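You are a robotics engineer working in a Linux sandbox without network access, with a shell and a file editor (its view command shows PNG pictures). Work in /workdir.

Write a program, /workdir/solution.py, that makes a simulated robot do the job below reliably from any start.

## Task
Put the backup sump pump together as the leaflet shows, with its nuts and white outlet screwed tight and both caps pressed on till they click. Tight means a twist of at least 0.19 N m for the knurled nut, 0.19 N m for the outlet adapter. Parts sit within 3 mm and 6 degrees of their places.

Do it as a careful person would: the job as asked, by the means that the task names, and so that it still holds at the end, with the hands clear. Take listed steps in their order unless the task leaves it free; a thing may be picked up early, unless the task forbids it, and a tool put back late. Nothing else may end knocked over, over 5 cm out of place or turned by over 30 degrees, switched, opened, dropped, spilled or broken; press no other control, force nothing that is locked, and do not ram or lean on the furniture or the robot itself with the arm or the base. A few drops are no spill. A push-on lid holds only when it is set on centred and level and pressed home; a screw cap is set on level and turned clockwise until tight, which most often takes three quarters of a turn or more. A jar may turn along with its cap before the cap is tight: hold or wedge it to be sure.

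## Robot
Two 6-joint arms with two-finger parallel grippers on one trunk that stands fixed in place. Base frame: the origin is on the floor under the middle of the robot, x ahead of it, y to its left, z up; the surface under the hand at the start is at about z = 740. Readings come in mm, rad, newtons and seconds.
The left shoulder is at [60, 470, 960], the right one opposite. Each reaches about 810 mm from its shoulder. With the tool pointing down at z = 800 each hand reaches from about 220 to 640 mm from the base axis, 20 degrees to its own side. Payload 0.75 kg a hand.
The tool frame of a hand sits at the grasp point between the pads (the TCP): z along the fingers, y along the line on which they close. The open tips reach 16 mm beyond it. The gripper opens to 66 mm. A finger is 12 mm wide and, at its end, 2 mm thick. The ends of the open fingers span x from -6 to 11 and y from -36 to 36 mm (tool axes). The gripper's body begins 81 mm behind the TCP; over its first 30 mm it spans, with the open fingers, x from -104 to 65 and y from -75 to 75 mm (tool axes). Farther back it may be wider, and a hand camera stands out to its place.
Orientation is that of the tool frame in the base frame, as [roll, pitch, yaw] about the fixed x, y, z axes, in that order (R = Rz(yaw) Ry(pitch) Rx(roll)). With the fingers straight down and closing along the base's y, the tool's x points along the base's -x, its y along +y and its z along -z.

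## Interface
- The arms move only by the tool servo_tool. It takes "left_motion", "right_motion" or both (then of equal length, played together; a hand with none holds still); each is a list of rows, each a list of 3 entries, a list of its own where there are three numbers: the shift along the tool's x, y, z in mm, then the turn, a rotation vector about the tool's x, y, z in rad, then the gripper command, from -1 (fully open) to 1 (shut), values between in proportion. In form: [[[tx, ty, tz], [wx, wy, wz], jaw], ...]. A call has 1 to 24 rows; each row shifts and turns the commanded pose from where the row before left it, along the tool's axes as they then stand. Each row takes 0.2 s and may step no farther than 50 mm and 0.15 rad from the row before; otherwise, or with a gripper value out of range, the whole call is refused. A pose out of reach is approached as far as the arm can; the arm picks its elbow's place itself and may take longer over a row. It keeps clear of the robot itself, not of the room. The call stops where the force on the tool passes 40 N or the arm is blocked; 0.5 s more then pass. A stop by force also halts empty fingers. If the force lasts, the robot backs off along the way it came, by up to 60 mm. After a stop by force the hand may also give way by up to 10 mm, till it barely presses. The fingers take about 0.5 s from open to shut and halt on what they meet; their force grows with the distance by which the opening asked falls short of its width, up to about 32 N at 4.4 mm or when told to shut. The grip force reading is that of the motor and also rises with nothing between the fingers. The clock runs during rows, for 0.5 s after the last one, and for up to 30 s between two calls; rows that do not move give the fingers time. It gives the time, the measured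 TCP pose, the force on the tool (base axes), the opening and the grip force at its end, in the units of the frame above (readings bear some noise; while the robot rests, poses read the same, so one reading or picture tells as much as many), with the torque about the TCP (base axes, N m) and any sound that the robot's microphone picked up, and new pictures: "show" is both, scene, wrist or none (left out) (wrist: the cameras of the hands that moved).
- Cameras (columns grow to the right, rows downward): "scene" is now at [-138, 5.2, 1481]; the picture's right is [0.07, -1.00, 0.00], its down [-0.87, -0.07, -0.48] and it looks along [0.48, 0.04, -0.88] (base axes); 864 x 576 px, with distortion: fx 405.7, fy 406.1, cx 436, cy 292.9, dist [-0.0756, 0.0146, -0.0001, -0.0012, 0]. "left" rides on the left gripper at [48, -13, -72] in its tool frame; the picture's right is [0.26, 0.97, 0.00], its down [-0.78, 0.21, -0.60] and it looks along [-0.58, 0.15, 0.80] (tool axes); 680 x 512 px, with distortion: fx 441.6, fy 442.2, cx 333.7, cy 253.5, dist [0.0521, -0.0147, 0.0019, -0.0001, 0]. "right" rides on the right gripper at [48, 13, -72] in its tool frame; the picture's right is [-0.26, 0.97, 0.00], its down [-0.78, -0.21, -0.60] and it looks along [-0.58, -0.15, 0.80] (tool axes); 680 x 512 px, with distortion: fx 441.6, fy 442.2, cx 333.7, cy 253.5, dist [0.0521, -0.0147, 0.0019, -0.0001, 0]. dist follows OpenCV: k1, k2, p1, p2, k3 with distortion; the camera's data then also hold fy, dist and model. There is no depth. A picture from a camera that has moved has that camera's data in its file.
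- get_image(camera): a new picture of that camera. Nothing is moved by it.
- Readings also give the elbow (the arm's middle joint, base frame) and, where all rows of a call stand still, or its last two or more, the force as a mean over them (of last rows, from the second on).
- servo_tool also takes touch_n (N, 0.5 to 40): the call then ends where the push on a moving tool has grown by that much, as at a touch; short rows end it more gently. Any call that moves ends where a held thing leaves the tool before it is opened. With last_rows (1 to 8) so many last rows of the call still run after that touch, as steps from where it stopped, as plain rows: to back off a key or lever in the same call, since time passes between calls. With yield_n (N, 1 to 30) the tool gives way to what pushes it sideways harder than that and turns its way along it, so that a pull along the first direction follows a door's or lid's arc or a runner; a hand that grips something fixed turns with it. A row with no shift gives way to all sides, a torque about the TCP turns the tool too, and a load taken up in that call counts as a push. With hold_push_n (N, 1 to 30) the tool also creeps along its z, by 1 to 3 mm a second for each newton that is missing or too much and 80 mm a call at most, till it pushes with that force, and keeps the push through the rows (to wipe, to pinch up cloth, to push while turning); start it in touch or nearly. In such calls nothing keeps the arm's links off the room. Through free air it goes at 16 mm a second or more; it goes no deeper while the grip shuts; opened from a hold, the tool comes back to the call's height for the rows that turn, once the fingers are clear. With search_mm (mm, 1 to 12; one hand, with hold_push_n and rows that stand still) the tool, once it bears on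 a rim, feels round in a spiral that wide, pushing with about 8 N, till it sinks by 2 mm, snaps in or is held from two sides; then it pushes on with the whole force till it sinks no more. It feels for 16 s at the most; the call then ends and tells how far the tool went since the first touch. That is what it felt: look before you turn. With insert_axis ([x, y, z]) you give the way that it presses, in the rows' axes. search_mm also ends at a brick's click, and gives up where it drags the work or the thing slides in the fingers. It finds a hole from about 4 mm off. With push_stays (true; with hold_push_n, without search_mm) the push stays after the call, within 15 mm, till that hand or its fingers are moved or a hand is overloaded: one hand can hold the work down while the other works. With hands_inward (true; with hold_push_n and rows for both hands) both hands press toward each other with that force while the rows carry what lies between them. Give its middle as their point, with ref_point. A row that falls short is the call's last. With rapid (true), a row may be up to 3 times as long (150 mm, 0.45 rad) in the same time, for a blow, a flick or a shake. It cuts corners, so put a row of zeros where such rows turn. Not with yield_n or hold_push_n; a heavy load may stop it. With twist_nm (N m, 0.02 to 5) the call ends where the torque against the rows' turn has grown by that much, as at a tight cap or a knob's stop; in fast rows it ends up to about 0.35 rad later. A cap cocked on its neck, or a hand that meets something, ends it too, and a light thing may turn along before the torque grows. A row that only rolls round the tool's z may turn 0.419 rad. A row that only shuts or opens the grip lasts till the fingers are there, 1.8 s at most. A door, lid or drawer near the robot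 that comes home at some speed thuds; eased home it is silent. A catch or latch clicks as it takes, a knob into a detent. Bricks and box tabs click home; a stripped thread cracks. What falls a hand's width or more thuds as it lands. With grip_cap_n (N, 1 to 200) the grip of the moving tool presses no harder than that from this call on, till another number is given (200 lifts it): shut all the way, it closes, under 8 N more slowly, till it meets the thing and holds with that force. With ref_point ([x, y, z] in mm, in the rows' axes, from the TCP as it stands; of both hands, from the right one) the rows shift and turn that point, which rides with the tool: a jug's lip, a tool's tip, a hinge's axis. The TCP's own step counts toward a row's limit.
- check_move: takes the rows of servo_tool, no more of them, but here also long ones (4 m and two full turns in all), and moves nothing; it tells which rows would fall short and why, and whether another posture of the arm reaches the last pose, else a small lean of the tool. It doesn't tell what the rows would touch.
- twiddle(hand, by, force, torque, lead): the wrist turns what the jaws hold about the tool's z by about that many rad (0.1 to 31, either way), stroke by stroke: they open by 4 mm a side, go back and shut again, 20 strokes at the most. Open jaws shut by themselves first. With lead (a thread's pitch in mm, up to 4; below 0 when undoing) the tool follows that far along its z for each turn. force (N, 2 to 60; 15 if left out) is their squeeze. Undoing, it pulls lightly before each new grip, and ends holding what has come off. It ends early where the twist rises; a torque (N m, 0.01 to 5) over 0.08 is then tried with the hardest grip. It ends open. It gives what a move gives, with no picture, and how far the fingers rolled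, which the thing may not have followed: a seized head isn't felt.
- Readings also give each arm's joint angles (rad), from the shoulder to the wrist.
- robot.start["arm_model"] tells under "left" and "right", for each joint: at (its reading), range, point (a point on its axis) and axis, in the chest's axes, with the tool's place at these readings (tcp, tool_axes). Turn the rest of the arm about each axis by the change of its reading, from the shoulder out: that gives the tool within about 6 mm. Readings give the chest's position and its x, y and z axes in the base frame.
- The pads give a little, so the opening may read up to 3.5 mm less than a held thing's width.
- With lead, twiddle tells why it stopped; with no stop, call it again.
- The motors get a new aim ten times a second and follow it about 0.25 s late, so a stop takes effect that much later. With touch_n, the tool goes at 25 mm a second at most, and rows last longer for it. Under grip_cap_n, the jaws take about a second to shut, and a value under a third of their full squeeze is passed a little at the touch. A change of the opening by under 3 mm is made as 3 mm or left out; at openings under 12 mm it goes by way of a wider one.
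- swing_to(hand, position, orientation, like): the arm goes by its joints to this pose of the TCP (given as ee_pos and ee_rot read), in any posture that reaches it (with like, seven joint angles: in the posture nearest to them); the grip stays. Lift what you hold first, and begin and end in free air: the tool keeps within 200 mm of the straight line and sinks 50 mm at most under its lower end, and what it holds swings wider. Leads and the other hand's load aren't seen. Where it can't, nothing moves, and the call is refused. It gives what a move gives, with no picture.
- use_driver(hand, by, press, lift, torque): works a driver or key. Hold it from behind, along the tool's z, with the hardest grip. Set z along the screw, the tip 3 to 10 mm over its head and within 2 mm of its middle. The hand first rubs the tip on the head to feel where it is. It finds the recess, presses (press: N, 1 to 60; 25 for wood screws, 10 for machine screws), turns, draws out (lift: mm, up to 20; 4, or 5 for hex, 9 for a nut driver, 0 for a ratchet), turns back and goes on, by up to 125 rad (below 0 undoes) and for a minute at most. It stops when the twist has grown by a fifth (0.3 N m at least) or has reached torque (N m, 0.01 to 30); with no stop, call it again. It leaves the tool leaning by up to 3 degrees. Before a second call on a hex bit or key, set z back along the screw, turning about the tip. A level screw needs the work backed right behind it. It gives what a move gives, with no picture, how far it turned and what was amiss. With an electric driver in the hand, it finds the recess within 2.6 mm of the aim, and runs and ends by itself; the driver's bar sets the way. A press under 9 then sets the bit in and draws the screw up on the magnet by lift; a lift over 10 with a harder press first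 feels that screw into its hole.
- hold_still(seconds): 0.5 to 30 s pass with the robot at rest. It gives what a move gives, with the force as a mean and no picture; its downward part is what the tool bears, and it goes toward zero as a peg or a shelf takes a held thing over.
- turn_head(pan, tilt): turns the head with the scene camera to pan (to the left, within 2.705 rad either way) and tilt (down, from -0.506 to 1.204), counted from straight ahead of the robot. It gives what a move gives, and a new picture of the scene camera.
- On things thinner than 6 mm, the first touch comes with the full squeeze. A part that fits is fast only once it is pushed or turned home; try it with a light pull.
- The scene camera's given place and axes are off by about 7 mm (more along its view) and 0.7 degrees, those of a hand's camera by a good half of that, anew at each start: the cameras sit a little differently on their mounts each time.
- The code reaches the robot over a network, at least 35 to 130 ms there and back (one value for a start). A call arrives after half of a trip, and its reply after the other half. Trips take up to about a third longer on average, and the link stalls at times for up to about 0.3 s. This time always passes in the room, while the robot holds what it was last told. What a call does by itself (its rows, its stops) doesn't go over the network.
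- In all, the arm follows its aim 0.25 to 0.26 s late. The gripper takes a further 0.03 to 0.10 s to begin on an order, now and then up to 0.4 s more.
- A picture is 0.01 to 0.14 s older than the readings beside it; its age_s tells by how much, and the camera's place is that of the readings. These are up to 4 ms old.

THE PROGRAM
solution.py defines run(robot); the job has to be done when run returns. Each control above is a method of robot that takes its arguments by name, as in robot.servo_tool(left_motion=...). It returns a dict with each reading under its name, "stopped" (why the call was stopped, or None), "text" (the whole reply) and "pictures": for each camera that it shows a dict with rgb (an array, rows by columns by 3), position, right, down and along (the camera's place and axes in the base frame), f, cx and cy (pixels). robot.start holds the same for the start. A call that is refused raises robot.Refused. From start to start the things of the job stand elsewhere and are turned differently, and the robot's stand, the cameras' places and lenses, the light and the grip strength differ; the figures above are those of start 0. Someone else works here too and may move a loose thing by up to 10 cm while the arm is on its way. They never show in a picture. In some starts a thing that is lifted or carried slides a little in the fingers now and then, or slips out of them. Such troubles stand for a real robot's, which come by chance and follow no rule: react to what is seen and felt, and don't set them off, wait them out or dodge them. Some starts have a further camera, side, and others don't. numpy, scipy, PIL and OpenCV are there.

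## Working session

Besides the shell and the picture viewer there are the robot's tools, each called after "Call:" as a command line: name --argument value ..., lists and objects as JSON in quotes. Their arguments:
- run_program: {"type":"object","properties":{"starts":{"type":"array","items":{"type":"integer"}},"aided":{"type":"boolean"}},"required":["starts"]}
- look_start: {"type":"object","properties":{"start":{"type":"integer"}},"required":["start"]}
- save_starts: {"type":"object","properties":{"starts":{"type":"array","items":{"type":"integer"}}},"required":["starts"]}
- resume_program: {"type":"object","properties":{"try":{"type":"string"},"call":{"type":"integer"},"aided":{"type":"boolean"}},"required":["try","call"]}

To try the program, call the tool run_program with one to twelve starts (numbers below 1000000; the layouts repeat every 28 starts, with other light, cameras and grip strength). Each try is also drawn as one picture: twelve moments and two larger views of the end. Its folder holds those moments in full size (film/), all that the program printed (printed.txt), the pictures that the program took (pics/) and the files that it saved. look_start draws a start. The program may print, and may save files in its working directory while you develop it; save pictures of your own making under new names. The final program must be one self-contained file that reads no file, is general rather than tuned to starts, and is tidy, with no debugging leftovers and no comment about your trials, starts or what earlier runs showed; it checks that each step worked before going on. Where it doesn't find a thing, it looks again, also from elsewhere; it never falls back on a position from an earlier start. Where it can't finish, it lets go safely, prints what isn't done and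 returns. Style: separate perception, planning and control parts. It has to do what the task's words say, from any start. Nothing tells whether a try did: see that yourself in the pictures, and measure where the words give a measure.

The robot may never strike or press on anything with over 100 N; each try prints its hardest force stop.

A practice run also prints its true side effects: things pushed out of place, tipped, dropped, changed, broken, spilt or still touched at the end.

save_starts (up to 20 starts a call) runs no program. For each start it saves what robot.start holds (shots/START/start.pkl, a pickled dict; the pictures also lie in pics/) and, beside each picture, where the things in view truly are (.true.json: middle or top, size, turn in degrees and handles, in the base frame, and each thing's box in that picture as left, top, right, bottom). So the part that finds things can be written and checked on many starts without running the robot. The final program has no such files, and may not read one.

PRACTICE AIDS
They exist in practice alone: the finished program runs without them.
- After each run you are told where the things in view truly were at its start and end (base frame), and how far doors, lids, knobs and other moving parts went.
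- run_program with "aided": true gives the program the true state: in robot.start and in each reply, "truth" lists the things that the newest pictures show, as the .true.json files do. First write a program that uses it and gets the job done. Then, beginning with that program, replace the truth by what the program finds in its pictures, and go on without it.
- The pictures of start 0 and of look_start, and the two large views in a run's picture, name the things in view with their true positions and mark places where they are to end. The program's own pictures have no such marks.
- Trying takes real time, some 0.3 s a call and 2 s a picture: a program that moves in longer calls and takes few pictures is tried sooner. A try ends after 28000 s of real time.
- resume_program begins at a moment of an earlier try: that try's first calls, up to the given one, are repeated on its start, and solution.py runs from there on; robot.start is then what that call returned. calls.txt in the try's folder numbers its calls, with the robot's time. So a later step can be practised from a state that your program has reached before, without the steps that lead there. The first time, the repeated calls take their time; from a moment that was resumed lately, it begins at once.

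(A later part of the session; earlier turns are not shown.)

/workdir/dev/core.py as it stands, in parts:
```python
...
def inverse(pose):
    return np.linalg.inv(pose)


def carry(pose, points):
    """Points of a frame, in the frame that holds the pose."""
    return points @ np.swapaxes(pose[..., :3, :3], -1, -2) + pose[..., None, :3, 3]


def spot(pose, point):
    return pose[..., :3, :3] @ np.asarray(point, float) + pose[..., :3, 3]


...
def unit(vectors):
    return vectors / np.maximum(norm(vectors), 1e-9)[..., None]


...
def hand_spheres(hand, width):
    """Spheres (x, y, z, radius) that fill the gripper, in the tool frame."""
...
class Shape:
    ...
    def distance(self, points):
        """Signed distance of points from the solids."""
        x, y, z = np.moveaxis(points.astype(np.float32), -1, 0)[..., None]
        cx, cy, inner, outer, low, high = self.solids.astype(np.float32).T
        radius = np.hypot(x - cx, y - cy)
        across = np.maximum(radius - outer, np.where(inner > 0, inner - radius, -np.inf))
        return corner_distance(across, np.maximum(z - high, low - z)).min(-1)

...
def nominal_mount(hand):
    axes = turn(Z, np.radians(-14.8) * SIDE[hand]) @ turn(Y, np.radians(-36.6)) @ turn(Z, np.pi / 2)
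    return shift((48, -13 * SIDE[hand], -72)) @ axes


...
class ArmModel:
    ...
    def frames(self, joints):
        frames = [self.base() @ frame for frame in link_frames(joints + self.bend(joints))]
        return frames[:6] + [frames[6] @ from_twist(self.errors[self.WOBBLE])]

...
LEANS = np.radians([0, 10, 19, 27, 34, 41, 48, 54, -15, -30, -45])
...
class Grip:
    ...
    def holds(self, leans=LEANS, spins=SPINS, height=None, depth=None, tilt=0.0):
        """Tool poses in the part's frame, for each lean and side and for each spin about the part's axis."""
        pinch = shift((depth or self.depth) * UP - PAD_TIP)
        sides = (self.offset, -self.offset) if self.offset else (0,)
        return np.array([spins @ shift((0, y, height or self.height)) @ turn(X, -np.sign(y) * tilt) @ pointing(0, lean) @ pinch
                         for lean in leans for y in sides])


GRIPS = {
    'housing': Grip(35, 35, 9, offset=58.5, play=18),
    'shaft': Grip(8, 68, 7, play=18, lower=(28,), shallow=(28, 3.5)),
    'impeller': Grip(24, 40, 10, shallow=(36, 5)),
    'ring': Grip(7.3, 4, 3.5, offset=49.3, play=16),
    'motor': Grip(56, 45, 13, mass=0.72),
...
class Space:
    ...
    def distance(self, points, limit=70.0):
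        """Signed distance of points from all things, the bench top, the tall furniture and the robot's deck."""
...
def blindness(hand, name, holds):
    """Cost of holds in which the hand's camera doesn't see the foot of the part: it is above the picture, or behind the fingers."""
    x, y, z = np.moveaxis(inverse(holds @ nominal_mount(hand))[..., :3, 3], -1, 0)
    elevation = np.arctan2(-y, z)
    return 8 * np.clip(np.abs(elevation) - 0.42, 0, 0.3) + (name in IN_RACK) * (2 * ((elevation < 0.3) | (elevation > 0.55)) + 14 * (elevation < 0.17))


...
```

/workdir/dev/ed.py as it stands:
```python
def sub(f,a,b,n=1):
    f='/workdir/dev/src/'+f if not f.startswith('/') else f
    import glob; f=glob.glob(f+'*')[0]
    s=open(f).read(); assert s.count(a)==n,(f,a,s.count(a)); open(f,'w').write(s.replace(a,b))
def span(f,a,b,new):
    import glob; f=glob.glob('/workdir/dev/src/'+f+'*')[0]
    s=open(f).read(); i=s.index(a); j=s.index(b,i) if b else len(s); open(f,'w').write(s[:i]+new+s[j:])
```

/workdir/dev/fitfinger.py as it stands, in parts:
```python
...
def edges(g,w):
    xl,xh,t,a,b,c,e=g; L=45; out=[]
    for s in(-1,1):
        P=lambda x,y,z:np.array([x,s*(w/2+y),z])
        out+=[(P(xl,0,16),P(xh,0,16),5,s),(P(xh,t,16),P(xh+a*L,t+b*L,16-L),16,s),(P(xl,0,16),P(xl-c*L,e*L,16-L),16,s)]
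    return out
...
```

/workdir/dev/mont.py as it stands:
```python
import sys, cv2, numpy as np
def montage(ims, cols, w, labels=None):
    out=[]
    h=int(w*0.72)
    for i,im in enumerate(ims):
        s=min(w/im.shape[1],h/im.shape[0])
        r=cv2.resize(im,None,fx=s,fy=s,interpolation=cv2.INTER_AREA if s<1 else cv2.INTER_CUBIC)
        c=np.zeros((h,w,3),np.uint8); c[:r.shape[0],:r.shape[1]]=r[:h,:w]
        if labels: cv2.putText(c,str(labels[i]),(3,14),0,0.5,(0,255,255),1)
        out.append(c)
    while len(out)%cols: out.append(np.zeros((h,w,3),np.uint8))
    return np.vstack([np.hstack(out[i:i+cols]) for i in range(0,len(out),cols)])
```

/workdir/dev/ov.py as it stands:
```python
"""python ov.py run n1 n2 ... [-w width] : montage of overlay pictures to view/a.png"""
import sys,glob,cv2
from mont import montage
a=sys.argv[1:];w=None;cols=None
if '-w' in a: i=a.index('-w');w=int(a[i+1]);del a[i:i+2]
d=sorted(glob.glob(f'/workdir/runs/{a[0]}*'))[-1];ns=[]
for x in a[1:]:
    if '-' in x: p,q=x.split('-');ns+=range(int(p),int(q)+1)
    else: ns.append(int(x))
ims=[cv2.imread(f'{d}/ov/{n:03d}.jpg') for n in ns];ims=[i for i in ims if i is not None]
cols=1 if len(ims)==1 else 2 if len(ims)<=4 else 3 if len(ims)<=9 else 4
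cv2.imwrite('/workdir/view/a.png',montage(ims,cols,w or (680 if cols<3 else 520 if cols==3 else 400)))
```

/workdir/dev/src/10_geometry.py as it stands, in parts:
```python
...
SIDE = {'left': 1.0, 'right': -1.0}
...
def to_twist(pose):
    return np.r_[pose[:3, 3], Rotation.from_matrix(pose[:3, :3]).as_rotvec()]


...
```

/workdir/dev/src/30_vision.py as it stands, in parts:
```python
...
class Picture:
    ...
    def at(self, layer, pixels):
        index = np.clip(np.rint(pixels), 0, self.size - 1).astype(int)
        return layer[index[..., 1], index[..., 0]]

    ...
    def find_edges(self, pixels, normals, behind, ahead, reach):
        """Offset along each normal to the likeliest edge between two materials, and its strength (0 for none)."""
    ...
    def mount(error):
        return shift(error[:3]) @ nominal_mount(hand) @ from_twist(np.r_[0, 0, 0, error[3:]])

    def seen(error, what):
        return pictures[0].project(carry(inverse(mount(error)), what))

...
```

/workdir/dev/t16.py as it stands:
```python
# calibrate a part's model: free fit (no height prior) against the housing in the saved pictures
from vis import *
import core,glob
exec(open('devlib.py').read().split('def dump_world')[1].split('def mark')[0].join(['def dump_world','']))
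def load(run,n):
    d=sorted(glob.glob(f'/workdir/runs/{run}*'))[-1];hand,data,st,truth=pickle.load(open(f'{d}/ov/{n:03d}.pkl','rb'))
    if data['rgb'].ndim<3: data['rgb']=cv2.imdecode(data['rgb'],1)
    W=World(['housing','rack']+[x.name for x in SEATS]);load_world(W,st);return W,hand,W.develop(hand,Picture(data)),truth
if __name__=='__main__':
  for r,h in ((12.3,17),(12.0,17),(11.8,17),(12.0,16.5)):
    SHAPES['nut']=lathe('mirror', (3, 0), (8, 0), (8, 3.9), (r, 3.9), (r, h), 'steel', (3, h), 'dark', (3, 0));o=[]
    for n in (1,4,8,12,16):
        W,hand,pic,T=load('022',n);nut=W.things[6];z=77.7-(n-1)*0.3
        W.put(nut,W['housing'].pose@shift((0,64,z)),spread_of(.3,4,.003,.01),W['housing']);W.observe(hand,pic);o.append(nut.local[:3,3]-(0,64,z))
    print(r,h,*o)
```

```bash
cd /workdir/dev; cat > t53.py <<'E'
from t16 import *
for n in (198,199,200,203,204,206):
    W,hand,pic,T=load('049_start25',n);a=W.arms[hand];F=a.frames(a.joints);r=W['riser']
    d=lambda p: r.shape.distance(carry(inverse(r.pose),np.atleast_2d(p)))
    sp=hand_spheres(hand,a.width);g=d(carry(F[6],sp[:,:3]))-sp[:,3]
    el,wr=F[2][:3,3],F[4][:3,3];line=np.linspace(wr,el,13)
    print(n,'gap',g.min().round(1),sp[g.argmin()],'riser top in tool',spot(inverse(F[6])@r.pose,(0,0,80)),'wrist',wr,'axis dist',d(line)[:6],'q',np.degrees(a.joints))
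E
python t53.py; python - <<'E'
import pickle,glob
d=pickle.load(open(sorted(glob.glob('/workdir/shots/*/start.pkl'))[0],'rb'));print(d['arm_model']['right'])
E
W=170 ./lg 049_start54 | grep -v '? ' | awk '$1>150 && $1<445' | cut -c1-170 | head -90
```

```text
198 gap 117.0 [  8. -63. -97.  18.] riser top in tool [ 126.87 -144.56 -136.33] wrist [ 334.47   58.98 1037.71] axis dist [191.2  188.55 188.8  191.96 197.91 206.47] q [62.25 64.46 25.26 -1.57 38.16  6.49]
199 gap 117.5 [  8. -63. -97.  18.] riser top in tool [ 127.6  -143.19 -138.66] wrist [ 336.55   59.74 1037.01] axis dist [189.97 186.73 186.41 189.03 194.51 202.66] q [62.11 65.91 22.51 -1.31 39.17  6.14]
200 gap 117.9 [  8. -63. -97.  18.] riser top in tool [ 128.05 -141.67 -142.05] wrist [ 337.56   60.8  1034.5 ] axis dist [188.08 184.33 183.53 185.72 190.83 198.69] q [62.07 67.41 19.99 -1.69 39.62  5.99]
203 gap 107.8 [  8. -63. -97.  18.] riser top in tool [ 118.99 -141.61 -133.16] wrist [ 335.41   60.06 1028.97] axis dist [184.79 182.07 182.36 185.64 191.81 200.64] q [62.22 65.6  24.67 -2.04 41.36  5.92]
204 gap 118.8 [  8. -63. -97.  18.] riser top in tool [ 123.78 -160.06 -106.44] wrist [ 319.08   67.56 1048.95] axis dist [211.19 207.1  205.67 206.95 210.91 217.45] q [63.95 65.75 20.57 -0.44 52.92  4.98]
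206 gap 120.3 [  8. -63. -97.  18.] riser top in tool [ 124.47 -161.69 -104.82] wrist [ 316.58   68.24 1049.61] axis dist [213.29 209.32 207.99 209.35 213.36 219.91] q [64.19 65.26 21.43 -0.99 52.54  5.28]
{'at': [0.6833, 0.01868, 0.0, 1.62455, 0.00314, 1.5125, 0.68033], 'range': [[-3.05433, 3.05433], [-1.81514, 1.22173], [0.0, 0.0], [0.03491, 3.10669], [-3.05433, 3.05433], [-1.8326, 2.19911], [-3.05433, 3.05433]], 'point': [[60.0, -470.0, -48.0], [60.0, -470.0, 0.0], [60.0, -470.0, 0.0], [110.5, -428.9, 298.8], [265.2, -302.9, 284.4], [342.6, -239.9, 277.1], [341.2, -240.6, 172.4]], 'axis': [[0.0, 0.0, 1.0], [-0.6314, 0.7755, 0.0], [0.0, 0.0, 0.0], [-0.6314, 0.7755, 0.0], [0.7734, 0.6297, -0.0724], [-0.6312, 0.7756, 0.0032], [-0.013, -0.0065, -0.9999]], 'slides': [False, False, False, False, False, False, False], 'tcp': [340.0, -241.2, 77.4], 'tool_axes': [[-0.9999, -0.002, 0.0123], [-0.0021, 1.0, -0.0065], [-0.0122, -0.0065, -0.9999]]}
 150.2     pic 24 left seen ring nut impeller motor | miss poppet1 adapter1 riser1 bumper1 float1 stop1
 150.2 search ['shaft'] right 104.09 [ 532.5 -481.5  937.5]
 165.1     pic 25 right seen poppet | miss adapter1 riser1 bumper1 float1 stop1
 165.1 search ['shaft'] right 59.22 [ 438.7 -484.3 1054.7]
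 170.0     pic 26 right seen float bumper poppet rack adapter | miss riser1 rod1 stop1
 170.0 search ['shaft'] left 60.17 [651.3 502.7 940.7]
 188.9     pic 27 left seen housing impeller motor | miss riser1 rod1 stop1
 188.9 search ['shaft'] left 33.61 [490.4 130.1 972.3]
 199.2     pic 28 left seen housing cap motor | miss riser1 rod1 stop1
 199.2 search ['shaft'] left 227.0 [ 440.5  367.5 1054.7]
 206.2     pic 29 left seen nut impeller cap shaft ring housing motor | miss riser1 rod1 stop1
 215.9     pic 30 left seen shaft bumper poppet housing motor | miss riser1 rod1 stop1
 215.9   inspected shaft (array([785.9, 146.3, 744. ]), 90.07218680393987, 81.78621272219988)
 219.2 [real 183] CHECKPOINT survey call 50 219.2_2422_-3611
 219.2 drag plan [('l', 166), ('l', 165), ('l', 164), ('l', 162), ('l', 135)] ['nut']
 228.0     pic 31 left seen housing nut nut | miss riser1 rod1 stop1
 229.7     pic 32 left seen housing nut | miss riser1 rod1 stop1
 229.7   settle [-0.9  2.5 -3.7]
 230.7   settle [ 2.4 -1.7  2. ]
 231.5   settle [ 0.3  0.8 -0. ]
 232.8     pic 33 left seen housing nut | miss riser1 rod1 stop1
 232.8   settle [ 1.1 -0.2  0.3]
 234.1   shut nut 23.7 33.2
 235.8     pic 34 left seen housing nut nut | miss riser1 rod1 stop1
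 235.8   in hand [ 1.3 -0.2  0.3 -0.4 -1.  -0.1]
 239.4     pic 35 left seen riser nut nut | miss rod1 stop1
 243.6     pic 36 left seen riser nut nut | miss rod1 stop1
 243.6 drag plan [('l', 140), ('l', 166), ('l', 165), ('l', 163), ('l', 162)] []
 250.7     pic 37 left seen housing motor | miss rod1 stop1
 252.6     pic 38 left seen housing motor | miss rod1 stop1
 252.6   settle [ 0.8 -1.2  1.6]
 254.9     pic 39 left seen housing motor | miss rod1 stop1
 254.9   settle [-0.4 -0.2  0.7]
 256.6   shut housing 36.0 33.5
 258.7   stop stopped in row 8 (left hand): the force on the tool passed its limit at 40 N (the readings are from after the  F [0.5, -4.9, 8.8] M [0.61, 0.68, 0.35]
 259.6   anchor None [-0.   0.  -0.1  0.   0.2  0. ] F [-0.5, -0.2, -0.7] M [0.15, -0.04, 0.01]
 262.8   TURNS 0.64 0.62 0.62
 262.8     pic 40 left seen housing motor | miss rod1 stop1
 262.8   tug left 140.26 gone [-21.3  16.3   0. ] now [570.4  45.2 740.4] -93.79
 262.8 drag plan [('l', 166), ('l', 139), ('l', 165)] []
 266.6   anchor None [ 0.1 -0.1  0.5 -0.  -0.4 -0.3] F [10.5, -9.6, -1.6] M [0.09, 0.17, 0.09]
 277.4     pic 41 left seen float nut riser housing stop adapter | miss rod2
 279.5     pic 42 left seen float riser rack housing stop adapter | miss rod3
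 279.5   settle [ 0.2  0.9 -0.6]
 282.0     pic 43 left seen float riser housing stop adapter | miss rod4
 282.0   settle [-0.6  0.5  0.4]
 283.4   shut housing 35.1 32.9
 288.1     pic 44 left seen float riser housing stop adapter | miss rod4
 288.1   tug left 166.23 gone [-25.4   7.7   0. ] now [547.5  55.1 740.2] -90.48
 288.1 drag plan [('l', 165), ('l', 164), ('r', -128), ('r', -128), ('r', -128), ('r', -102), ('r', -103), ('l', 99), ('l', 126), ('l', 152)] ['riser', 'nut', 'nut']
 310.4     pic 45 right seen housing nut riser motor | miss shaft1 rod4
 312.4     pic 46 right seen housing riser | miss shaft1 rod4
 312.4   settle [0.2 0.3 0.2]
 314.6     pic 47 right seen housing riser | miss shaft1 rod4
 314.6   settle [-0.8  1.3 -0.4]
 315.7   settle [-0.9  0.5 -1.2]
 317.2   shut riser 32.1 33.1
 319.0     pic 48 right seen housing | miss shaft1 riser1 rod4
 319.0 SETBACK the riser is not seen where it should be
 322.1 search [] left 75.32 [420.3  75.9 904.2]
 338.9     pic 49 left seen float bumper stop poppet nut nut housing rack adapter | miss shaft1 riser1
 338.9 search [] left 26.23 [290.8  76.3 888.6]
 345.1     pic 50 left seen float nut poppet nut rack stop adapter | miss housing1 shaft1 riser1 rod1
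 355.2     pic 51 right seen | miss housing1 shaft1 riser2 rod1
 361.4     pic 52 right seen nut cap riser ring housing | miss shaft1 rod1
 361.4 drag plan [('l', 165), ('l', 164), ('r', -128), ('r', -154), ('r', -101), ('r', -154), ('r', -153), ('l', 124)] ['riser', 'nut', 'nut']
 370.4     pic 53 right seen nut nut cap riser ring housing | miss shaft1 rod1
 372.3     pic 54 right seen ring housing nut riser | miss shaft1 rod1
 372.3   settle [-0.2  0.1  1. ]
 374.5     pic 55 right seen housing nut ring riser | miss shaft1 rod1
 374.5   settle [-0.5 -1.3 -2. ]
 375.6   settle [ 0.  -0.6  0.5]
 377.1   shut riser 32.1 33.0
 378.9     pic 56 right seen housing | miss shaft1 riser1 rod1
 378.9 SETBACK the riser is not seen where it should be
 382.3 search [] left 58.18 [ 248.   -25.  1029.9]
 399.7     pic 57 left seen bumper nut poppet nut ring housing rack | miss shaft1 riser1
 399.7 search [] left 20.03 [154.3 -15.1 947.1]
 403.1     pic 58 left seen nut nut ring housing adapter | miss shaft1 riser1
 413.4     pic 59 right seen housing | miss shaft1 riser2
 419.6     pic 60 right seen nut cap riser ring housing | miss shaft1
 419.6 drag plan [('l', 165), ('l', 164), ('r', -128), ('r', -128), ('r', -128), ('r', -128), ('r', -128), ('l', 98), ('l', 125)] ['riser', 'nut', 'nut']
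 433.1     pic 61 right seen nut nut cap riser ring housing | miss shaft1
 435.1     pic 62 right seen ring housing nut riser | miss shaft1
 435.1   settle [-0.3  0.9  1. ]
 437.4     pic 63 right seen ring housing nut riser | miss shaft1
 437.4   settle [-0.1  0.7  2.1]
 438.6   shut riser 32.1 32.5
 440.4     pic 64 right seen housing | miss shaft1 riser1
 440.4 SETBACK the riser is not seen where it should be
```

```bash
cd /workdir/dev; python ov.py 049_start54 16-20 30 47 48 56 -w 520; grep -v '? ' /workdir/runs/049_start54/log.txt | awk '($1>80 && $1<135) || ($1>316 && $1<320)' | cut -c1-130 | grep -v -E ' q[01]\.[89]' | head -90
python - <<'E'
from core import *
for name in ('rod','shaft'):
    h=GRIPS[name].holds()[:,0];x,y,z=np.moveaxis(inverse(h@nominal_mount('right'))[...,:3,3],-1,0)
    print(name,np.degrees(LEANS).round(),np.arctan2(-y,z).round(2),blindness('right',name,h).round(1),sep='\n')
E
grep -h -E '^ *[0-9.]+ leg (rod|shaft)' /workdir/runs/04[6-9]_*/log.txt | awk '{print $3,$4,$5,$NF}' | sort | uniq -c
```

```text
  86.8     pic 1 left seen cap riser | miss
  86.8     pic 2 left seen motor | miss
  86.8     pic 3 left seen housing riser | miss
  86.8     pic 4 left seen housing float riser adapter | miss
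  86.8     pic 5 left seen ring housing cap motor | miss
  86.8     pic 6 right seen housing float riser adapter | miss
  86.8         riser q0.69 c0.86 s25 n31 sh0.55
  86.8     pic 7 right seen housing riser motor | miss
  86.8   TURNS 0.61 0.78 0.78
  86.8         housing q0.61 c0.78 s51 n610 sh0.98
  86.8         motor q0.75 c0.90 s32 n70 sh0.22
  86.8     pic 8 right seen | miss housing1
  86.8   TURNS 0.47 0.66 0.8
  86.8     pic 9 right seen ring housing cap impeller | miss
  86.8   TURNS 0.23 0.51 0.51
  86.8         housing q0.23 c0.67 s14 n339 sh0.58
  86.8         riser q0.03 c0.20 s1 n87 sh1.00
  86.8         adapter q0.20 c0.43 s22 n113 sh0.91
  86.8     pic 10 right seen | miss adapter1 riser1
  86.8         adapter q0.67 c0.91 s0 n16 sh0.69
  86.8     pic 11 left seen nut nut adapter cap riser nut ring housing motor | miss
  86.8     pic 12 left seen housing nut motor | miss
  86.8         housing q0.77 c0.83 s1 n630 sh1.00
  86.8     pic 13 left seen float riser housing stop adapter | miss
  86.8     pic 14 left seen float nut riser housing stop adapter | miss
  86.8         ring q0.78 c0.93 s1 n189 sh1.00
  86.8     pic 15 left seen cap nut ring housing motor | miss
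  86.8         adapter q0.76 c0.86 s2 n161 sh1.00
  86.8     pic 16 right seen float nut rod riser nut housing stop adapter | miss
  86.8         riser q0.76 c0.90 s17 n25 sh0.50
  86.8     pic 17 right seen bumper poppet shaft riser housing rack motor | miss rod1
  86.8   TURNS 0.33 0.79 0.79
  86.8         housing q0.33 c0.71 s32 n614 sh0.99
  86.8         motor q0.25 c0.61 s11 n88 sh0.34
  86.8         rack q0.52 c0.50 s9 n78 sh0.36
  86.8         shaft q0.32 c0.60 s16 n30 sh1.00
  86.8         bumper q0.54 c0.81 s18 n9 sh0.61
  86.8   TURNS 0.33 0.79 0.79
  86.8         housing q0.33 c0.71 s32 n614 sh0.99
  86.8         motor q0.25 c0.61 s11 n88 sh0.34
  86.8         rack q0.52 c0.50 s9 n78 sh0.36
  86.8         shaft q0.32 c0.60 s16 n30 sh1.00
  86.8         bumper q0.54 c0.81 s18 n9 sh0.61
  86.8   TURNS 0.33 0.79 0.79
  86.8         housing q0.33 c0.71 s32 n614 sh0.99
  86.8         motor q0.25 c0.61 s11 n88 sh0.34
  86.8         rack q0.52 c0.50 s9 n78 sh0.36
  86.8         shaft q0.32 c0.60 s16 n30 sh1.00
  86.8         bumper q0.54 c0.81 s18 n9 sh0.61
  86.8     pic 18 right seen bumper | miss housing1 shaft1 rod1
  86.8         housing q0.64 c0.80 s9 n319 sh0.72
  86.8     pic 19 right seen nut nut impeller cap nut ring housing | miss shaft1 rod1
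  86.8   TURNS 0.22 0.7 0.7
  86.8         housing q0.22 c0.73 s18 n330 sh0.56
  86.8         riser q0.09 c0.36 s13 n87 sh1.00
  86.8         adapter q0.24 c0.44 s23 n114 sh0.90
  86.8         rod q0.36 c0.05 s32 n54 sh1.00
  86.8         rack q0.61 c0.62 s7 n182 sh1.00
  86.8         poppet q0.09 c0.03 s1 n33 sh1.00
  86.8         stop q0.01 c0.09 s1 n28 sh1.00
  86.8         bumper q0.21 c0.09 s1 n26 sh1.00
  86.8         shaft q0.13 c0.38 s1 n28 sh1.00
  86.8   TURNS 0.22 0.7 0.7
  86.8         housing q0.22 c0.73 s18 n330 sh0.56
  86.8         riser q0.09 c0.36 s13 n87 sh1.00
  86.8         adapter q0.24 c0.44 s23 n114 sh0.90
  86.8         rod q0.36 c0.05 s32 n54 sh1.00
  86.8         poppet q0.24 c0.31 s12 n33 sh1.00
  86.8         stop q0.03 c0.11 s2 n28 sh1.00
  86.8         bumper q0.13 c0.23 s6 n24 sh1.00
  86.8         shaft q0.56 c0.60 s18 n27 sh1.00
  86.8         rack q0.61 c0.62 s7 n182 sh1.00
  86.8   TURNS 0.22 0.7 0.7
  86.8         housing q0.22 c0.73 s18 n330 sh0.56
  86.8         riser q0.09 c0.36 s13 n87 sh1.00
  86.8         adapter q0.24 c0.44 s23 n114 sh0.90
  86.8         rod q0.36 c0.05 s32 n54 sh1.00
  86.8         poppet q0.24 c0.31 s12 n33 sh1.00
  86.8         stop q0.03 c0.11 s2 n28 sh1.00
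  86.8         bumper q0.13 c0.23 s6 n24 sh1.00
  86.8         shaft q0.56 c0.60 s18 n27 sh1.00
  86.8         rack q0.61 c0.62 s7 n182 sh1.00
  86.8         shaft q0.41 c0.56 s10 n28 sh1.00
  86.8         shaft q0.64 c0.68 s12 n30 sh1.00
  86.8         shaft q0.13 c0.38 s1 n28 sh1.00
  86.8 lost shaft
  86.8         rod q0.41 c0.06 s17 n51 sh1.00
  86.8         shaft q0.38 c0.53 s11 n27 sh1.00
  86.8         shaft q0.26 c0.51 s8 n28 sh1.00
  86.8         shaft q0.46 c0.56 s32 n36 sh1.00
rod
[  0.  10.  19.  27.  34.  41.  48.  54. -15. -30. -45.]
[ 0.4   0.5   0.59  0.67  0.74  0.81  0.88  0.94  0.26  0.11 -0.03]
[ 0.   0.6  3.3  4.   4.4  4.4  4.4  4.4  2.  16.  16. ]
shaft
[  0.  10.  19.  27.  34.  41.  48.  54. -15. -30. -45.]
[0.33 0.4  0.47 0.52 0.57 0.61 0.65 0.69 0.23 0.12 0.01]
[ 0.   0.   0.4  0.8  3.2  3.5  3.9  4.2  2.  16.  16. ]
      1 rod left bench 95.0
      2 rod left goal 0.0
      1 rod right goal 0.0
      2 rod right goal 19.0
      3 rod right goal 27.0
      3 rod right goal 54.0
      5 rod right hand 45.0
     11 rod right hand 75.0
      3 rod right hand 85.0
      1 shaft left goal 0.0
      1 shaft left goal 48.0
      1 shaft right goal 10.0
      2 shaft right goal 19.0
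      8 shaft right goal 27.0
      1 shaft right goal 34.0
      2 shaft right goal 41.0
      2 shaft right goal 45.0
      5 shaft right goal 48.0
      1 shaft right goal 54.0
      2 shaft right hand 45.0
      1 shaft right hand 54.0
      2 shaft right hand 64.0
```

View /workdir/view/a.png

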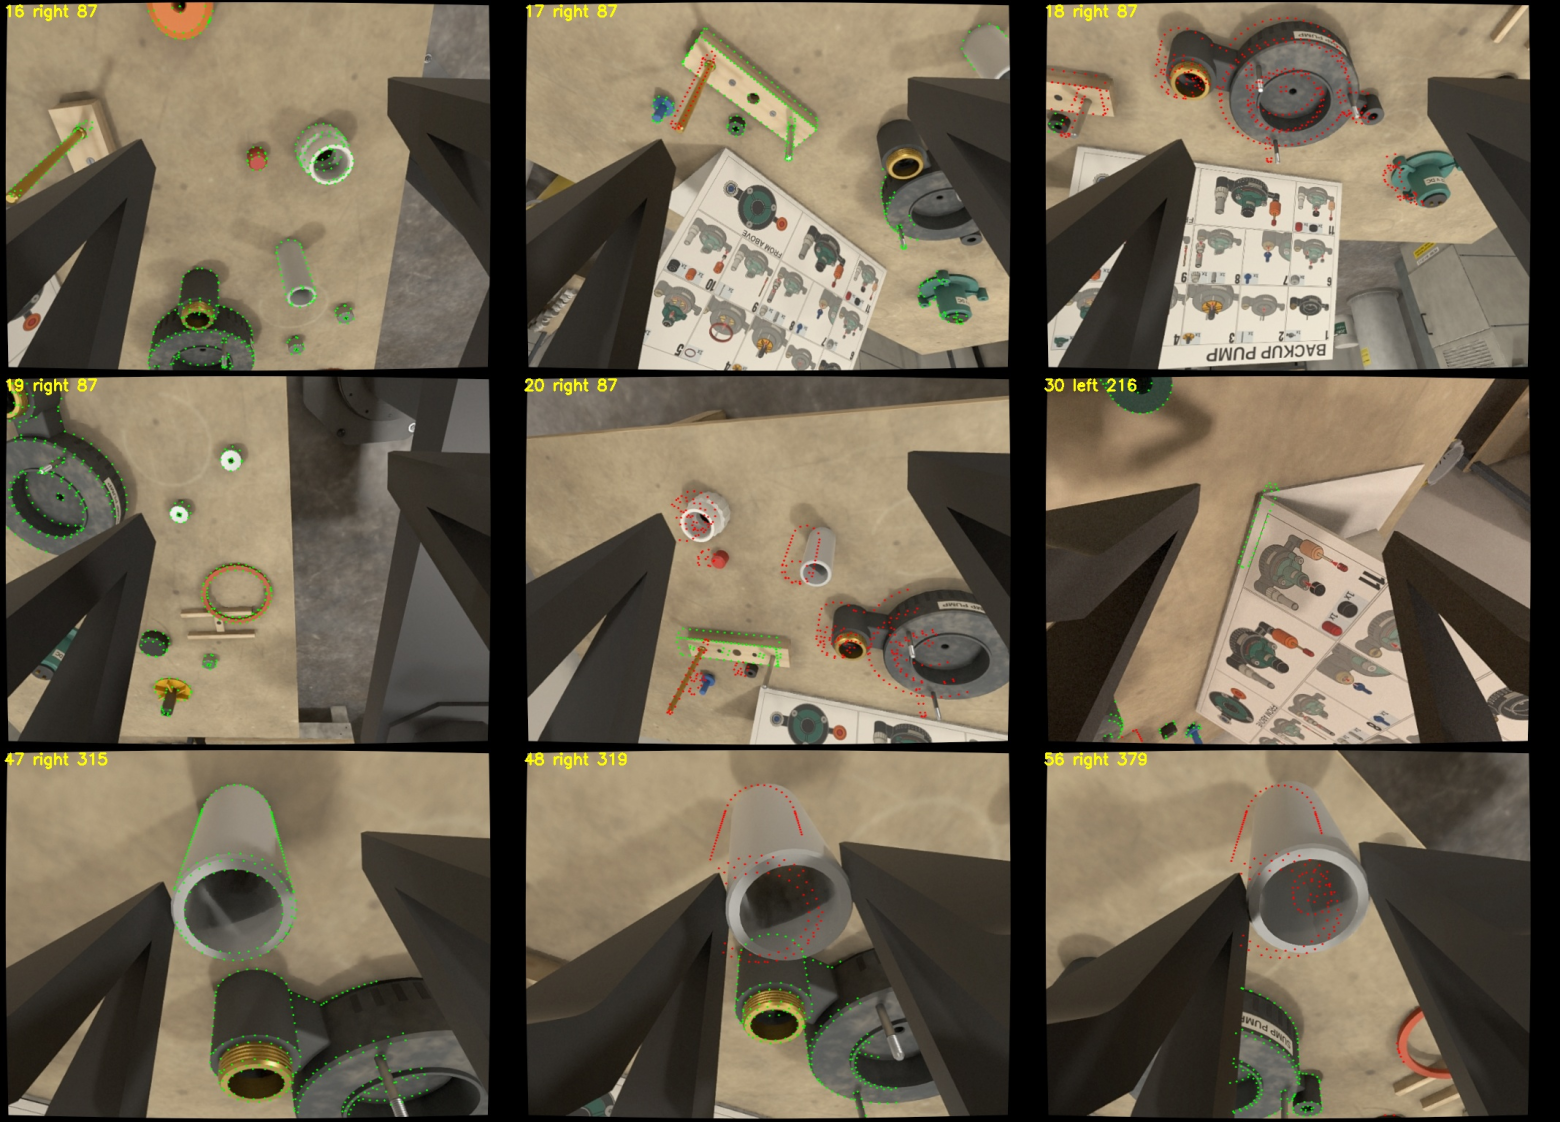

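```bash
cd /workdir/dev; grep -n "^def \|^class \|    def " src/30_vision.py; sed -n '/^def nominal_mount/,/^def /p;/^class Picture/,/^def /p;/^def fit_mount/,/^def /p' src/30_vision.py src/10_geometry.py; cat > t54.py <<'E'
from t16 import *
import os
for d in sorted(glob.glob('/workdir/runs/04[6-9]_*')):
    r=os.path.basename(d)
    hand,data,st,truth=pickle.load(open(f'{d}/ov/020.pkl','rb'))
    print(r,*[(to_twist(inverse(nominal_mount(h))@st['arms'][h]['mount'])*(1,1,1,57,57,57)).round(1) for h in SIDE])
E
python t54.py
```

```text
31:def likeness_tables():
35:    def density(tone, spread):
47:class Picture:
50:    def __init__(self, data):
63:    def project(self, points):
67:    def rays(self, pixels):
70:    def grid(self, step, low=(0, 0), high=None):
74:    def at(self, layer, pixels):
78:    def mark(self, layer, points, margin):
85:    def hide_fingers(self, mount, width):
95:    def hide_balls(self, centres, radii):
101:    def likeness(self, material):
110:    def find_edges(self, pixels, normals, behind, ahead, reach):
132:def nominal_mount(hand):
137:def fit_mount(hand, pictures):
149:    def mount(error):
152:    def seen(error, what):
163:        def misfit(trial):
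170:def cast_scene(scene, rays):
185:def visible_edges(picture, shape, pose, others):
203:def pixel_motion(picture, pose, points, directions):
212:class Cover:
221:def match_colours(picture, shape, pose, others, reach=0.0):
245:    def mean_likeness(points, materials):
260:def match_edges(picture, shape, pose, others, reach=0.0):
275:class Fit:
285:def fit_edges(picture, shape, pose, prior, others, start=np.zeros(6), reach=6):
312:def twist_for_offset(picture, shape, pose, prior, offset):
class Picture:
    """One undistorted picture of a hand camera. Poses and points given to it are in the camera's frame."""

    def __init__(self, data):
        self.lens = np.array([[data['f'], 0, data['cx']], [0, data.get('fy', data['f']), data['cy']], [0, 0, 1.0]])
        distortion = np.array(data.get('dist', np.zeros(5)), float)
        self.rgb = cv2.undistort(np.ascontiguousarray(data['rgb']), self.lens, distortion)
        self.smooth = cv2.GaussianBlur(self.rgb.astype(np.float32), (0, 0), 0.7)
        self.tone = np.log(cv2.GaussianBlur(self.smooth, (0, 0), 0.8) + 12) @ TONE_AXES.T
        self.size = np.array(self.rgb.shape[1::-1])
        inside = cv2.undistort(np.full(self.rgb.shape[:2], 255, np.uint8), self.lens, distortion)
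        self.free = cv2.erode(inside, np.ones((5, 5)), borderValue=0) > 250
        self.bench = np.zeros(3, np.float32)
        self.maps = {}
        self.data = data  # dev

    def project(self, points):
        pixels = points @ self.lens.T
        return pixels[..., :2] / np.maximum(pixels[..., 2:], 1e-3)

    def rays(self, pixels):
        return unit(np.c_[pixels, np.ones(len(pixels))] @ np.linalg.inv(self.lens).T)

    def grid(self, step, low=(0, 0), high=None):
        high = self.size if high is None else high
        return np.stack(np.meshgrid(np.arange(low[0], high[0], step), np.arange(low[1], high[1], step)), -1)

    def at(self, layer, pixels):
        index = np.clip(np.rint(pixels), 0, self.size - 1).astype(int)
        return layer[index[..., 1], index[..., 0]]

    def mark(self, layer, points, margin):
        """Set a layer to 1 within the outline of the points and a margin round it."""
        if points[:, 2].mean() > 10:
            outline = cv2.convexHull(np.clip(self.project(points), -9000, 9000).astype(np.int32))
            cv2.fillConvexPoly(layer, outline, 1)
            cv2.polylines(layer, [outline], True, 1, 2 * margin)

    def hide_fingers(self, mount, width):
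        hidden = np.zeros(self.free.shape, np.uint8)
        for side in (-1, 1):
            finger = [finger_point(side, corner, length, width) for corner in range(4) for length in (0, 80)]
            root = [(x, side * (width / 2 + y), z) for y in (8, 34)
                    for x, z in ((15, -32), (26, -44), (30, -56), (30, -70), (-10, -70), (-10, -32))]
            for points in (finger, root):
                self.mark(hidden, carry(inverse(mount), np.array(points, float)), 4)
        self.free &= hidden == 0

    def hide_balls(self, centres, radii):
        hidden = np.zeros(self.free.shape, np.uint8)
        for centre, radius in zip(centres, radii):
            self.mark(hidden, centre + (radius + 2) * heading(np.arange(8) * np.pi / 4), 1)
        self.free &= hidden == 0

    def likeness(self, material):
        """Map from 0 to 1 of how much each pixel looks like the material."""
        if 'index' not in self.maps:
            index = np.rint((self.tone - self.bench - TONE_LOW) / TONE_STEP).astype(np.int32)
            self.maps['index'] = np.ravel_multi_index(np.moveaxis(index, -1, 0), TONE_COUNT, mode='clip')
        if material not in self.maps:
            self.maps[material] = LIKENESS[material][self.maps['index']]
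        return self.maps[material]

    def find_edges(self, pixels, normals, behind, ahead, reach):
        """Offset along each normal to the likeliest edge between two materials, and its strength (0 for none)."""
        line = pixels[:, None] + normals[:, None] * np.arange(-reach - 2, reach + 3)[:, None]
        along = normals[:, None, ::-1] * (1, -1)
        colour = sum(cv2.remap(self.smooth, (line + along * k).astype(np.float32), None, cv2.INTER_LINEAR,
                               borderMode=cv2.BORDER_REPLICATE) for k in (-1.5, 0, 1.5)) / 3
        step = colour[:, 2:] - colour[:, :-2]
        change = (step / ((colour[:, 2:] + colour[:, :-2]) / 2 + 12)) @ TONE_AXES.T * TONE_WEIGHTS
        expected = np.einsum('nsk,nk->ns', change, unit((TONES[ahead] - TONES[behind]) * TONE_WEIGHTS))
        shading, shiny = np.abs(change[..., 0]), np.isin(behind, SHINY) | np.isin(ahead, SHINY)
        expected = np.where(shiny[:, None], np.maximum(expected, 0.6 * shading), expected)
        contrast = np.where((behind == ahead)[:, None], shading, expected)[:, 1:-1].clip(0)
        size = norm(step)
        peak = (size[:, 1:-1] >= size[:, :-2]) & (size[:, 1:-1] > size[:, 2:]) & self.at(self.free, line[:, 2:-2])
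        strength = peak * contrast / (contrast + 0.12)
        offsets = np.arange(-reach, reach + 1)
        best, rows = (strength * np.exp(-(offsets / reach) ** 2)).argmax(1), np.arange(len(pixels))
        before, top, after = (size[rows, best + k] for k in range(3))
        fine = np.clip(0.5 * (before - after) / np.minimum(before - 2 * top + after, -1e-6), -0.5, 0.5)
        return offsets[best] + fine, strength[rows, best] * (strength[rows, best] > 0.13)


def nominal_mount(hand):
def nominal_mount(hand):
    axes = turn(Z, np.radians(-14.8) * SIDE[hand]) @ turn(Y, np.radians(-36.6)) @ turn(Z, np.pi / 2)
    return shift((48, -13 * SIDE[hand], -72)) @ axes


def fit_mount(hand, pictures):
def fit_mount(hand, pictures):
    """The camera's true pose on the tool, from the edges of the open fingers."""
    points, directions, insides = [], [], []
    for side in (-1, 1):
        for start, end, count in (((0, 0), (1, 0), 5), ((2, 0), (2, 45), 16), ((0, 0), (0, 45), 16)):
            a, b = finger_point(side, *start, OPEN), finger_point(side, *end, OPEN)
            points += list(a + np.outer((np.arange(count) + 0.7) / (count + 0.4), b - a))
            directions += [b - a] * count
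            insides += [(0, side * (OPEN / 2 + 6), -12)] * count
    points, directions, insides = np.array(points), np.array(directions), np.array(insides)
    dark, table = np.full(len(points), MATERIALS.index('dark')), np.zeros(len(points), int)

    def mount(error):
        return shift(error[:3]) @ nominal_mount(hand) @ from_twist(np.r_[0, 0, 0, error[3:]])

    def seen(error, what):
        return pictures[0].project(carry(inverse(mount(error)), what))

    error = np.zeros(6)
    for reach in (40, 30, 20, 12, 8, 5, 4):
        pixels = seen(error, points)
        normals = unit(seen(error, points + 0.01 * directions) - pixels)[:, ::-1] * (-1, 1)
        normals *= np.sign(((pixels - seen(error, insides)) * normals).sum(1))[:, None]
        offsets, strengths = np.array([p.find_edges(pixels, normals, dark, table, reach) for p in pictures]).swapaxes(0, 1)
        weights = strengths * (strengths > 0.55) * pictures[0].at(pictures[0].free, pixels) / max(0.5, reach / 8)

        def misfit(trial):
            moved = ((seen(trial, points) - pixels) * normals).sum(1)
            return np.r_[((moved - offsets) * weights).ravel(), trial / (4, 3, 5, 0.006, 0.006, 0.006)]
        error = least_squares(misfit, error, loss='soft_l1', x_scale='jac').x
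    return mount(error)


def cast_scene(scene, rays):
046_start10 [ 2.7  4.9 -6.6 -0.2  0.5 -0. ] [ 2.5 -3.2 -3.   0.1 -0.4  0.1]
046_start20 [ 4.4  3.1 -0.9 -0.3  0.2  0.1] [-0.9 -2.2 -3.   0.2 -0.5  0.1]
046_start22 [-2.8  0.1  0.9 -0.3  0.1  0.1] [ 3.9 -2.1 -0.1  0.1  0.   0.2]
046_start5 [-1.7  1.5  0.2 -0.1  0.1 -0.3] [-2.4 -0.9 -2.   0.1  0.2 -0.5]
046_start6 [-2.8  0.8  2.5  0.1 -0.  -0.4] [-3.2  1.1  6.   0.1 -0.3  0.1]
046_start7 [-3.4  3.3 -8.   0.2  0.1 -0.2] [ -2.3   0.9 -10.3  -0.4  -0.1   0.4]
047_start0 [ 0.6 -2.1  0.1  0.  -0.  -0.2] [-2.3  2.7  9.7  0.   0.1 -0.2]
047_start1 [ 3.5 -2.  -4.3  0.4  0.1  0.3] [ 1.5 -0.8 -0.1  0.2  0.5 -0.1]
047_start2 [ 1.1 -2.   1.3  0.7  0.7 -0. ] [ -1.4   0.4 -10.4   0.1   0.1  -0.3]
047_start3 [ 0.8  2.1 -1.1  0.  -0.1 -0.3] [-3.2  0.  10.6 -0.3 -0.   0.3]
047_start8 [-4.   0.7  2.8  0.2 -0.  -0.3] [ 2.7  1.  -4.4  0.3  0.1 -0.3]
047_start9 [-0.5  0.1  8.2 -0.2  0.1 -0.3] [ 2.6  2.9 -0.3 -0.1 -0.4  0.2]
048_start11 [-0.7 -0.7  2.7 -0.1  0.  -0. ] [-0.4  1.1 -2.4 -0.1 -0.   0.2]
048_start12 [-2.5  1.7 -2.6 -0.2  0.1 -0.5] [-0.7 -4.1 -4.7 -0.1  0.1  0.1]
048_start13 [ 3.9 -0.8  1.1 -0.1  0.  -0.2] [-1.5  0.6 -5.2 -0.3 -0.2  0.1]
048_start14 [-0.3 -2.6  9.7 -0.1  0.   0. ] [ 0.8 -3.1 -7.2  0.2  0.  -0.3]
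048_start15 [ -0.3   0.7 -10.3  -0.2  -0.   -0. ] [4.4 2.6 8.4 0.3 0.1 0.3]
048_start16 [-4.7  0.3 -3.9  0.3  0.2 -0. ] [-4.5  0.9  2.4  0.4  0.  -0.3]
048_start17 [-1.6  2.6 -9.5 -0.2  0.3 -0.1] [-0.2 -2.9  2.1  0.3 -0.8 -0.2]
048_start19 [ 0.9  0.7  9.1 -0.1  0.1 -0.4] [ 1.7 -0.9 -6.8 -0.3  0.2 -0.1]
049_start14 [-0.3 -2.6  9.7 -0.1  0.   0. ] [ 0.8 -3.1 -7.2  0.2  0.  -0.3]
049_start23 [ 3.9  1.5 -2.4 -0.2 -0.1 -0.2] [ 2.1 -1.3  8.5 -0.1 -0.  -0.1]
049_start25 [-0.4 -1.2  2.1 -0.2  0.1 -0.2] [  2.4   0.3 -10.3   0.3   0.3   0.1]
049_start32 [ 1.8  1.3 -5.2 -0.1  0.5  0.2] [-0.6 -2.7 -3.4  0.4  0.1 -0.2]
049_start46 [ 2.3 -3.2  3.7  0.3  0.1 -0.1] [ 2.9 -2.8 -2.4 -0.2 -0.1 -0.1]
049_start49 [ 2.4  2.4 -4.7  0.3  0.3  0.1] [-0.3 -3.8  6.  -0.6 -0.1 -0.1]
049_start52 [ 0.4  2.4  2.3 -0.3 -0.   0. ] [ 2.7 -1.9  0.9 -0.  -0.1 -0.2]
049_start54 [ -3.   -1.9 -10.4   0.2  -0.3   0.1] [  2.    9.5 -12.9   1.5  -0.7   2.3]
049_start55 [ 2.   0.3 -0.3 -0.2  0.3  0.5] [-2.2  4.4 -4.1 -0.2 -0.1 -0.1]
```

```bash
cd /workdir/dev; python - <<'E'
from ed import *
span('30','    error = np.zeros(6)\n    for reach in (40','    return mount(error)\n','''    def edges(error, reach):
        pixels = seen(error, points)
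        normals = unit(seen(error, points + 0.01 * directions) - pixels)[:, ::-1] * (-1, 1)
        normals *= np.sign(((pixels - seen(error, insides)) * normals).sum(1))[:, None]
        offsets, strengths = np.array([p.find_edges(pixels, normals, dark, table, reach) for p in pictures]).swapaxes(0, 1)
        return pixels, normals, offsets, strengths * (strengths > 0.55) * pictures[0].at(pictures[0].free, pixels)

    def refine(error, reach):
        pixels, normals, offsets, strengths = edges(error, reach)

        def misfit(trial):
            moved = ((seen(trial, points) - pixels) * normals).sum(1)
            return np.r_[((moved - offsets) * strengths).ravel() / max(0.5, reach / 8), trial / spreads]
        return least_squares(misfit, error, loss='soft_l1', x_scale='jac').x

    def support(error):
        _, _, offsets, strengths = edges(error, 4)
        return (strengths * np.exp(-(offsets / 1.5) ** 2)).sum() - ((error / spreads) ** 2).sum()

    guesses = [np.r_[nominal_mount(hand)[:3, :3] @ offset, 0, 0, 0] for offset in itertools.product((-3, 3), (-3, 3), (-9, 0, 9))]
    return mount(max((reduce(refine, (30, 20, 12, 8, 5, 4), guess) for guess in guesses), key=support))
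''')
sub('30',"np.zeros(len(points), int)\n\n    def mount","np.zeros(len(points), int)\n    spreads = np.array([4, 3, 5, 0.006, 0.006, 0.006])\n\n    def mount")
sub('30','from the edges of the open fingers."""','from the edges of the open fingers: the best of the fits from several first guesses."""')
E
cat ed.py; cat src/00_head.py; sed -n 137,182p src/30_vision.py
```

```text
def sub(f,a,b,n=1):
    f='/workdir/dev/src/'+f if not f.startswith('/') else f
    import glob; f=glob.glob(f+'*')[0]
    s=open(f).read(); assert s.count(a)==n,(f,a,s.count(a)); open(f,'w').write(s.replace(a,b))
def span(f,a,b,new):
    import glob; f=glob.glob('/workdir/dev/src/'+f+'*')[0]
    s=open(f).read(); i=s.index(a); j=s.index(b,i) if b else len(s); open(f,'w').write(s[:i]+new+s[j:])
"""Assemble the backup sump pump with two soft arms and their hand cameras.

The file has five parts: geometry, the parts of the pump, perception, planning and control.
Lengths are in mm and angles in rad; a pose is a 4 x 4 matrix.
"""
import itertools
import re
from copy import copy
from dataclasses import dataclass
from functools import partial

import cv2
import numpy as np
from scipy import ndimage
from scipy.optimize import least_squares
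from scipy.spatial.distance import cdist
from scipy.spatial.transform import Rotation
def fit_mount(hand, pictures):
    """The camera's true pose on the tool, from the edges of the open fingers: the best of the fits from several first guesses."""
    points, directions, insides = [], [], []
    for side in (-1, 1):
        for start, end, count in (((0, 0), (1, 0), 5), ((2, 0), (2, 45), 16), ((0, 0), (0, 45), 16)):
            a, b = finger_point(side, *start, OPEN), finger_point(side, *end, OPEN)
            points += list(a + np.outer((np.arange(count) + 0.7) / (count + 0.4), b - a))
            directions += [b - a] * count
            insides += [(0, side * (OPEN / 2 + 6), -12)] * count
    points, directions, insides = np.array(points), np.array(directions), np.array(insides)
    dark, table = np.full(len(points), MATERIALS.index('dark')), np.zeros(len(points), int)
    spreads = np.array([4, 3, 5, 0.006, 0.006, 0.006])

    def mount(error):
        return shift(error[:3]) @ nominal_mount(hand) @ from_twist(np.r_[0, 0, 0, error[3:]])

    def seen(error, what):
        return pictures[0].project(carry(inverse(mount(error)), what))

    def edges(error, reach):
        pixels = seen(error, points)
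        normals = unit(seen(error, points + 0.01 * directions) - pixels)[:, ::-1] * (-1, 1)
        normals *= np.sign(((pixels - seen(error, insides)) * normals).sum(1))[:, None]
        offsets, strengths = np.array([p.find_edges(pixels, normals, dark, table, reach) for p in pictures]).swapaxes(0, 1)
        return pixels, normals, offsets, strengths * (strengths > 0.55) * pictures[0].at(pictures[0].free, pixels)

    def refine(error, reach):
        pixels, normals, offsets, strengths = edges(error, reach)

        def misfit(trial):
            moved = ((seen(trial, points) - pixels) * normals).sum(1)
            return np.r_[((moved - offsets) * strengths).ravel() / max(0.5, reach / 8), trial / spreads]
        return least_squares(misfit, error, loss='soft_l1', x_scale='jac').x

    def support(error):
        _, _, offsets, strengths = edges(error, 4)
        return (strengths * np.exp(-(offsets / 1.5) ** 2)).sum() - ((error / spreads) ** 2).sum()

    guesses = [np.r_[nominal_mount(hand)[:3, :3] @ offset, 0, 0, 0] for offset in itertools.product((-3, 3), (-3, 3), (-9, 0, 9))]
    return mount(max((reduce(refine, (30, 20, 12, 8, 5, 4), guess) for guess in guesses), key=support))
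    return mount(error)


def cast_scene(scene, rays):
    """Depth, index in the scene (-1 for none), face and material that each ray meets first."""
    depth = np.full(len(rays), np.inf)
```

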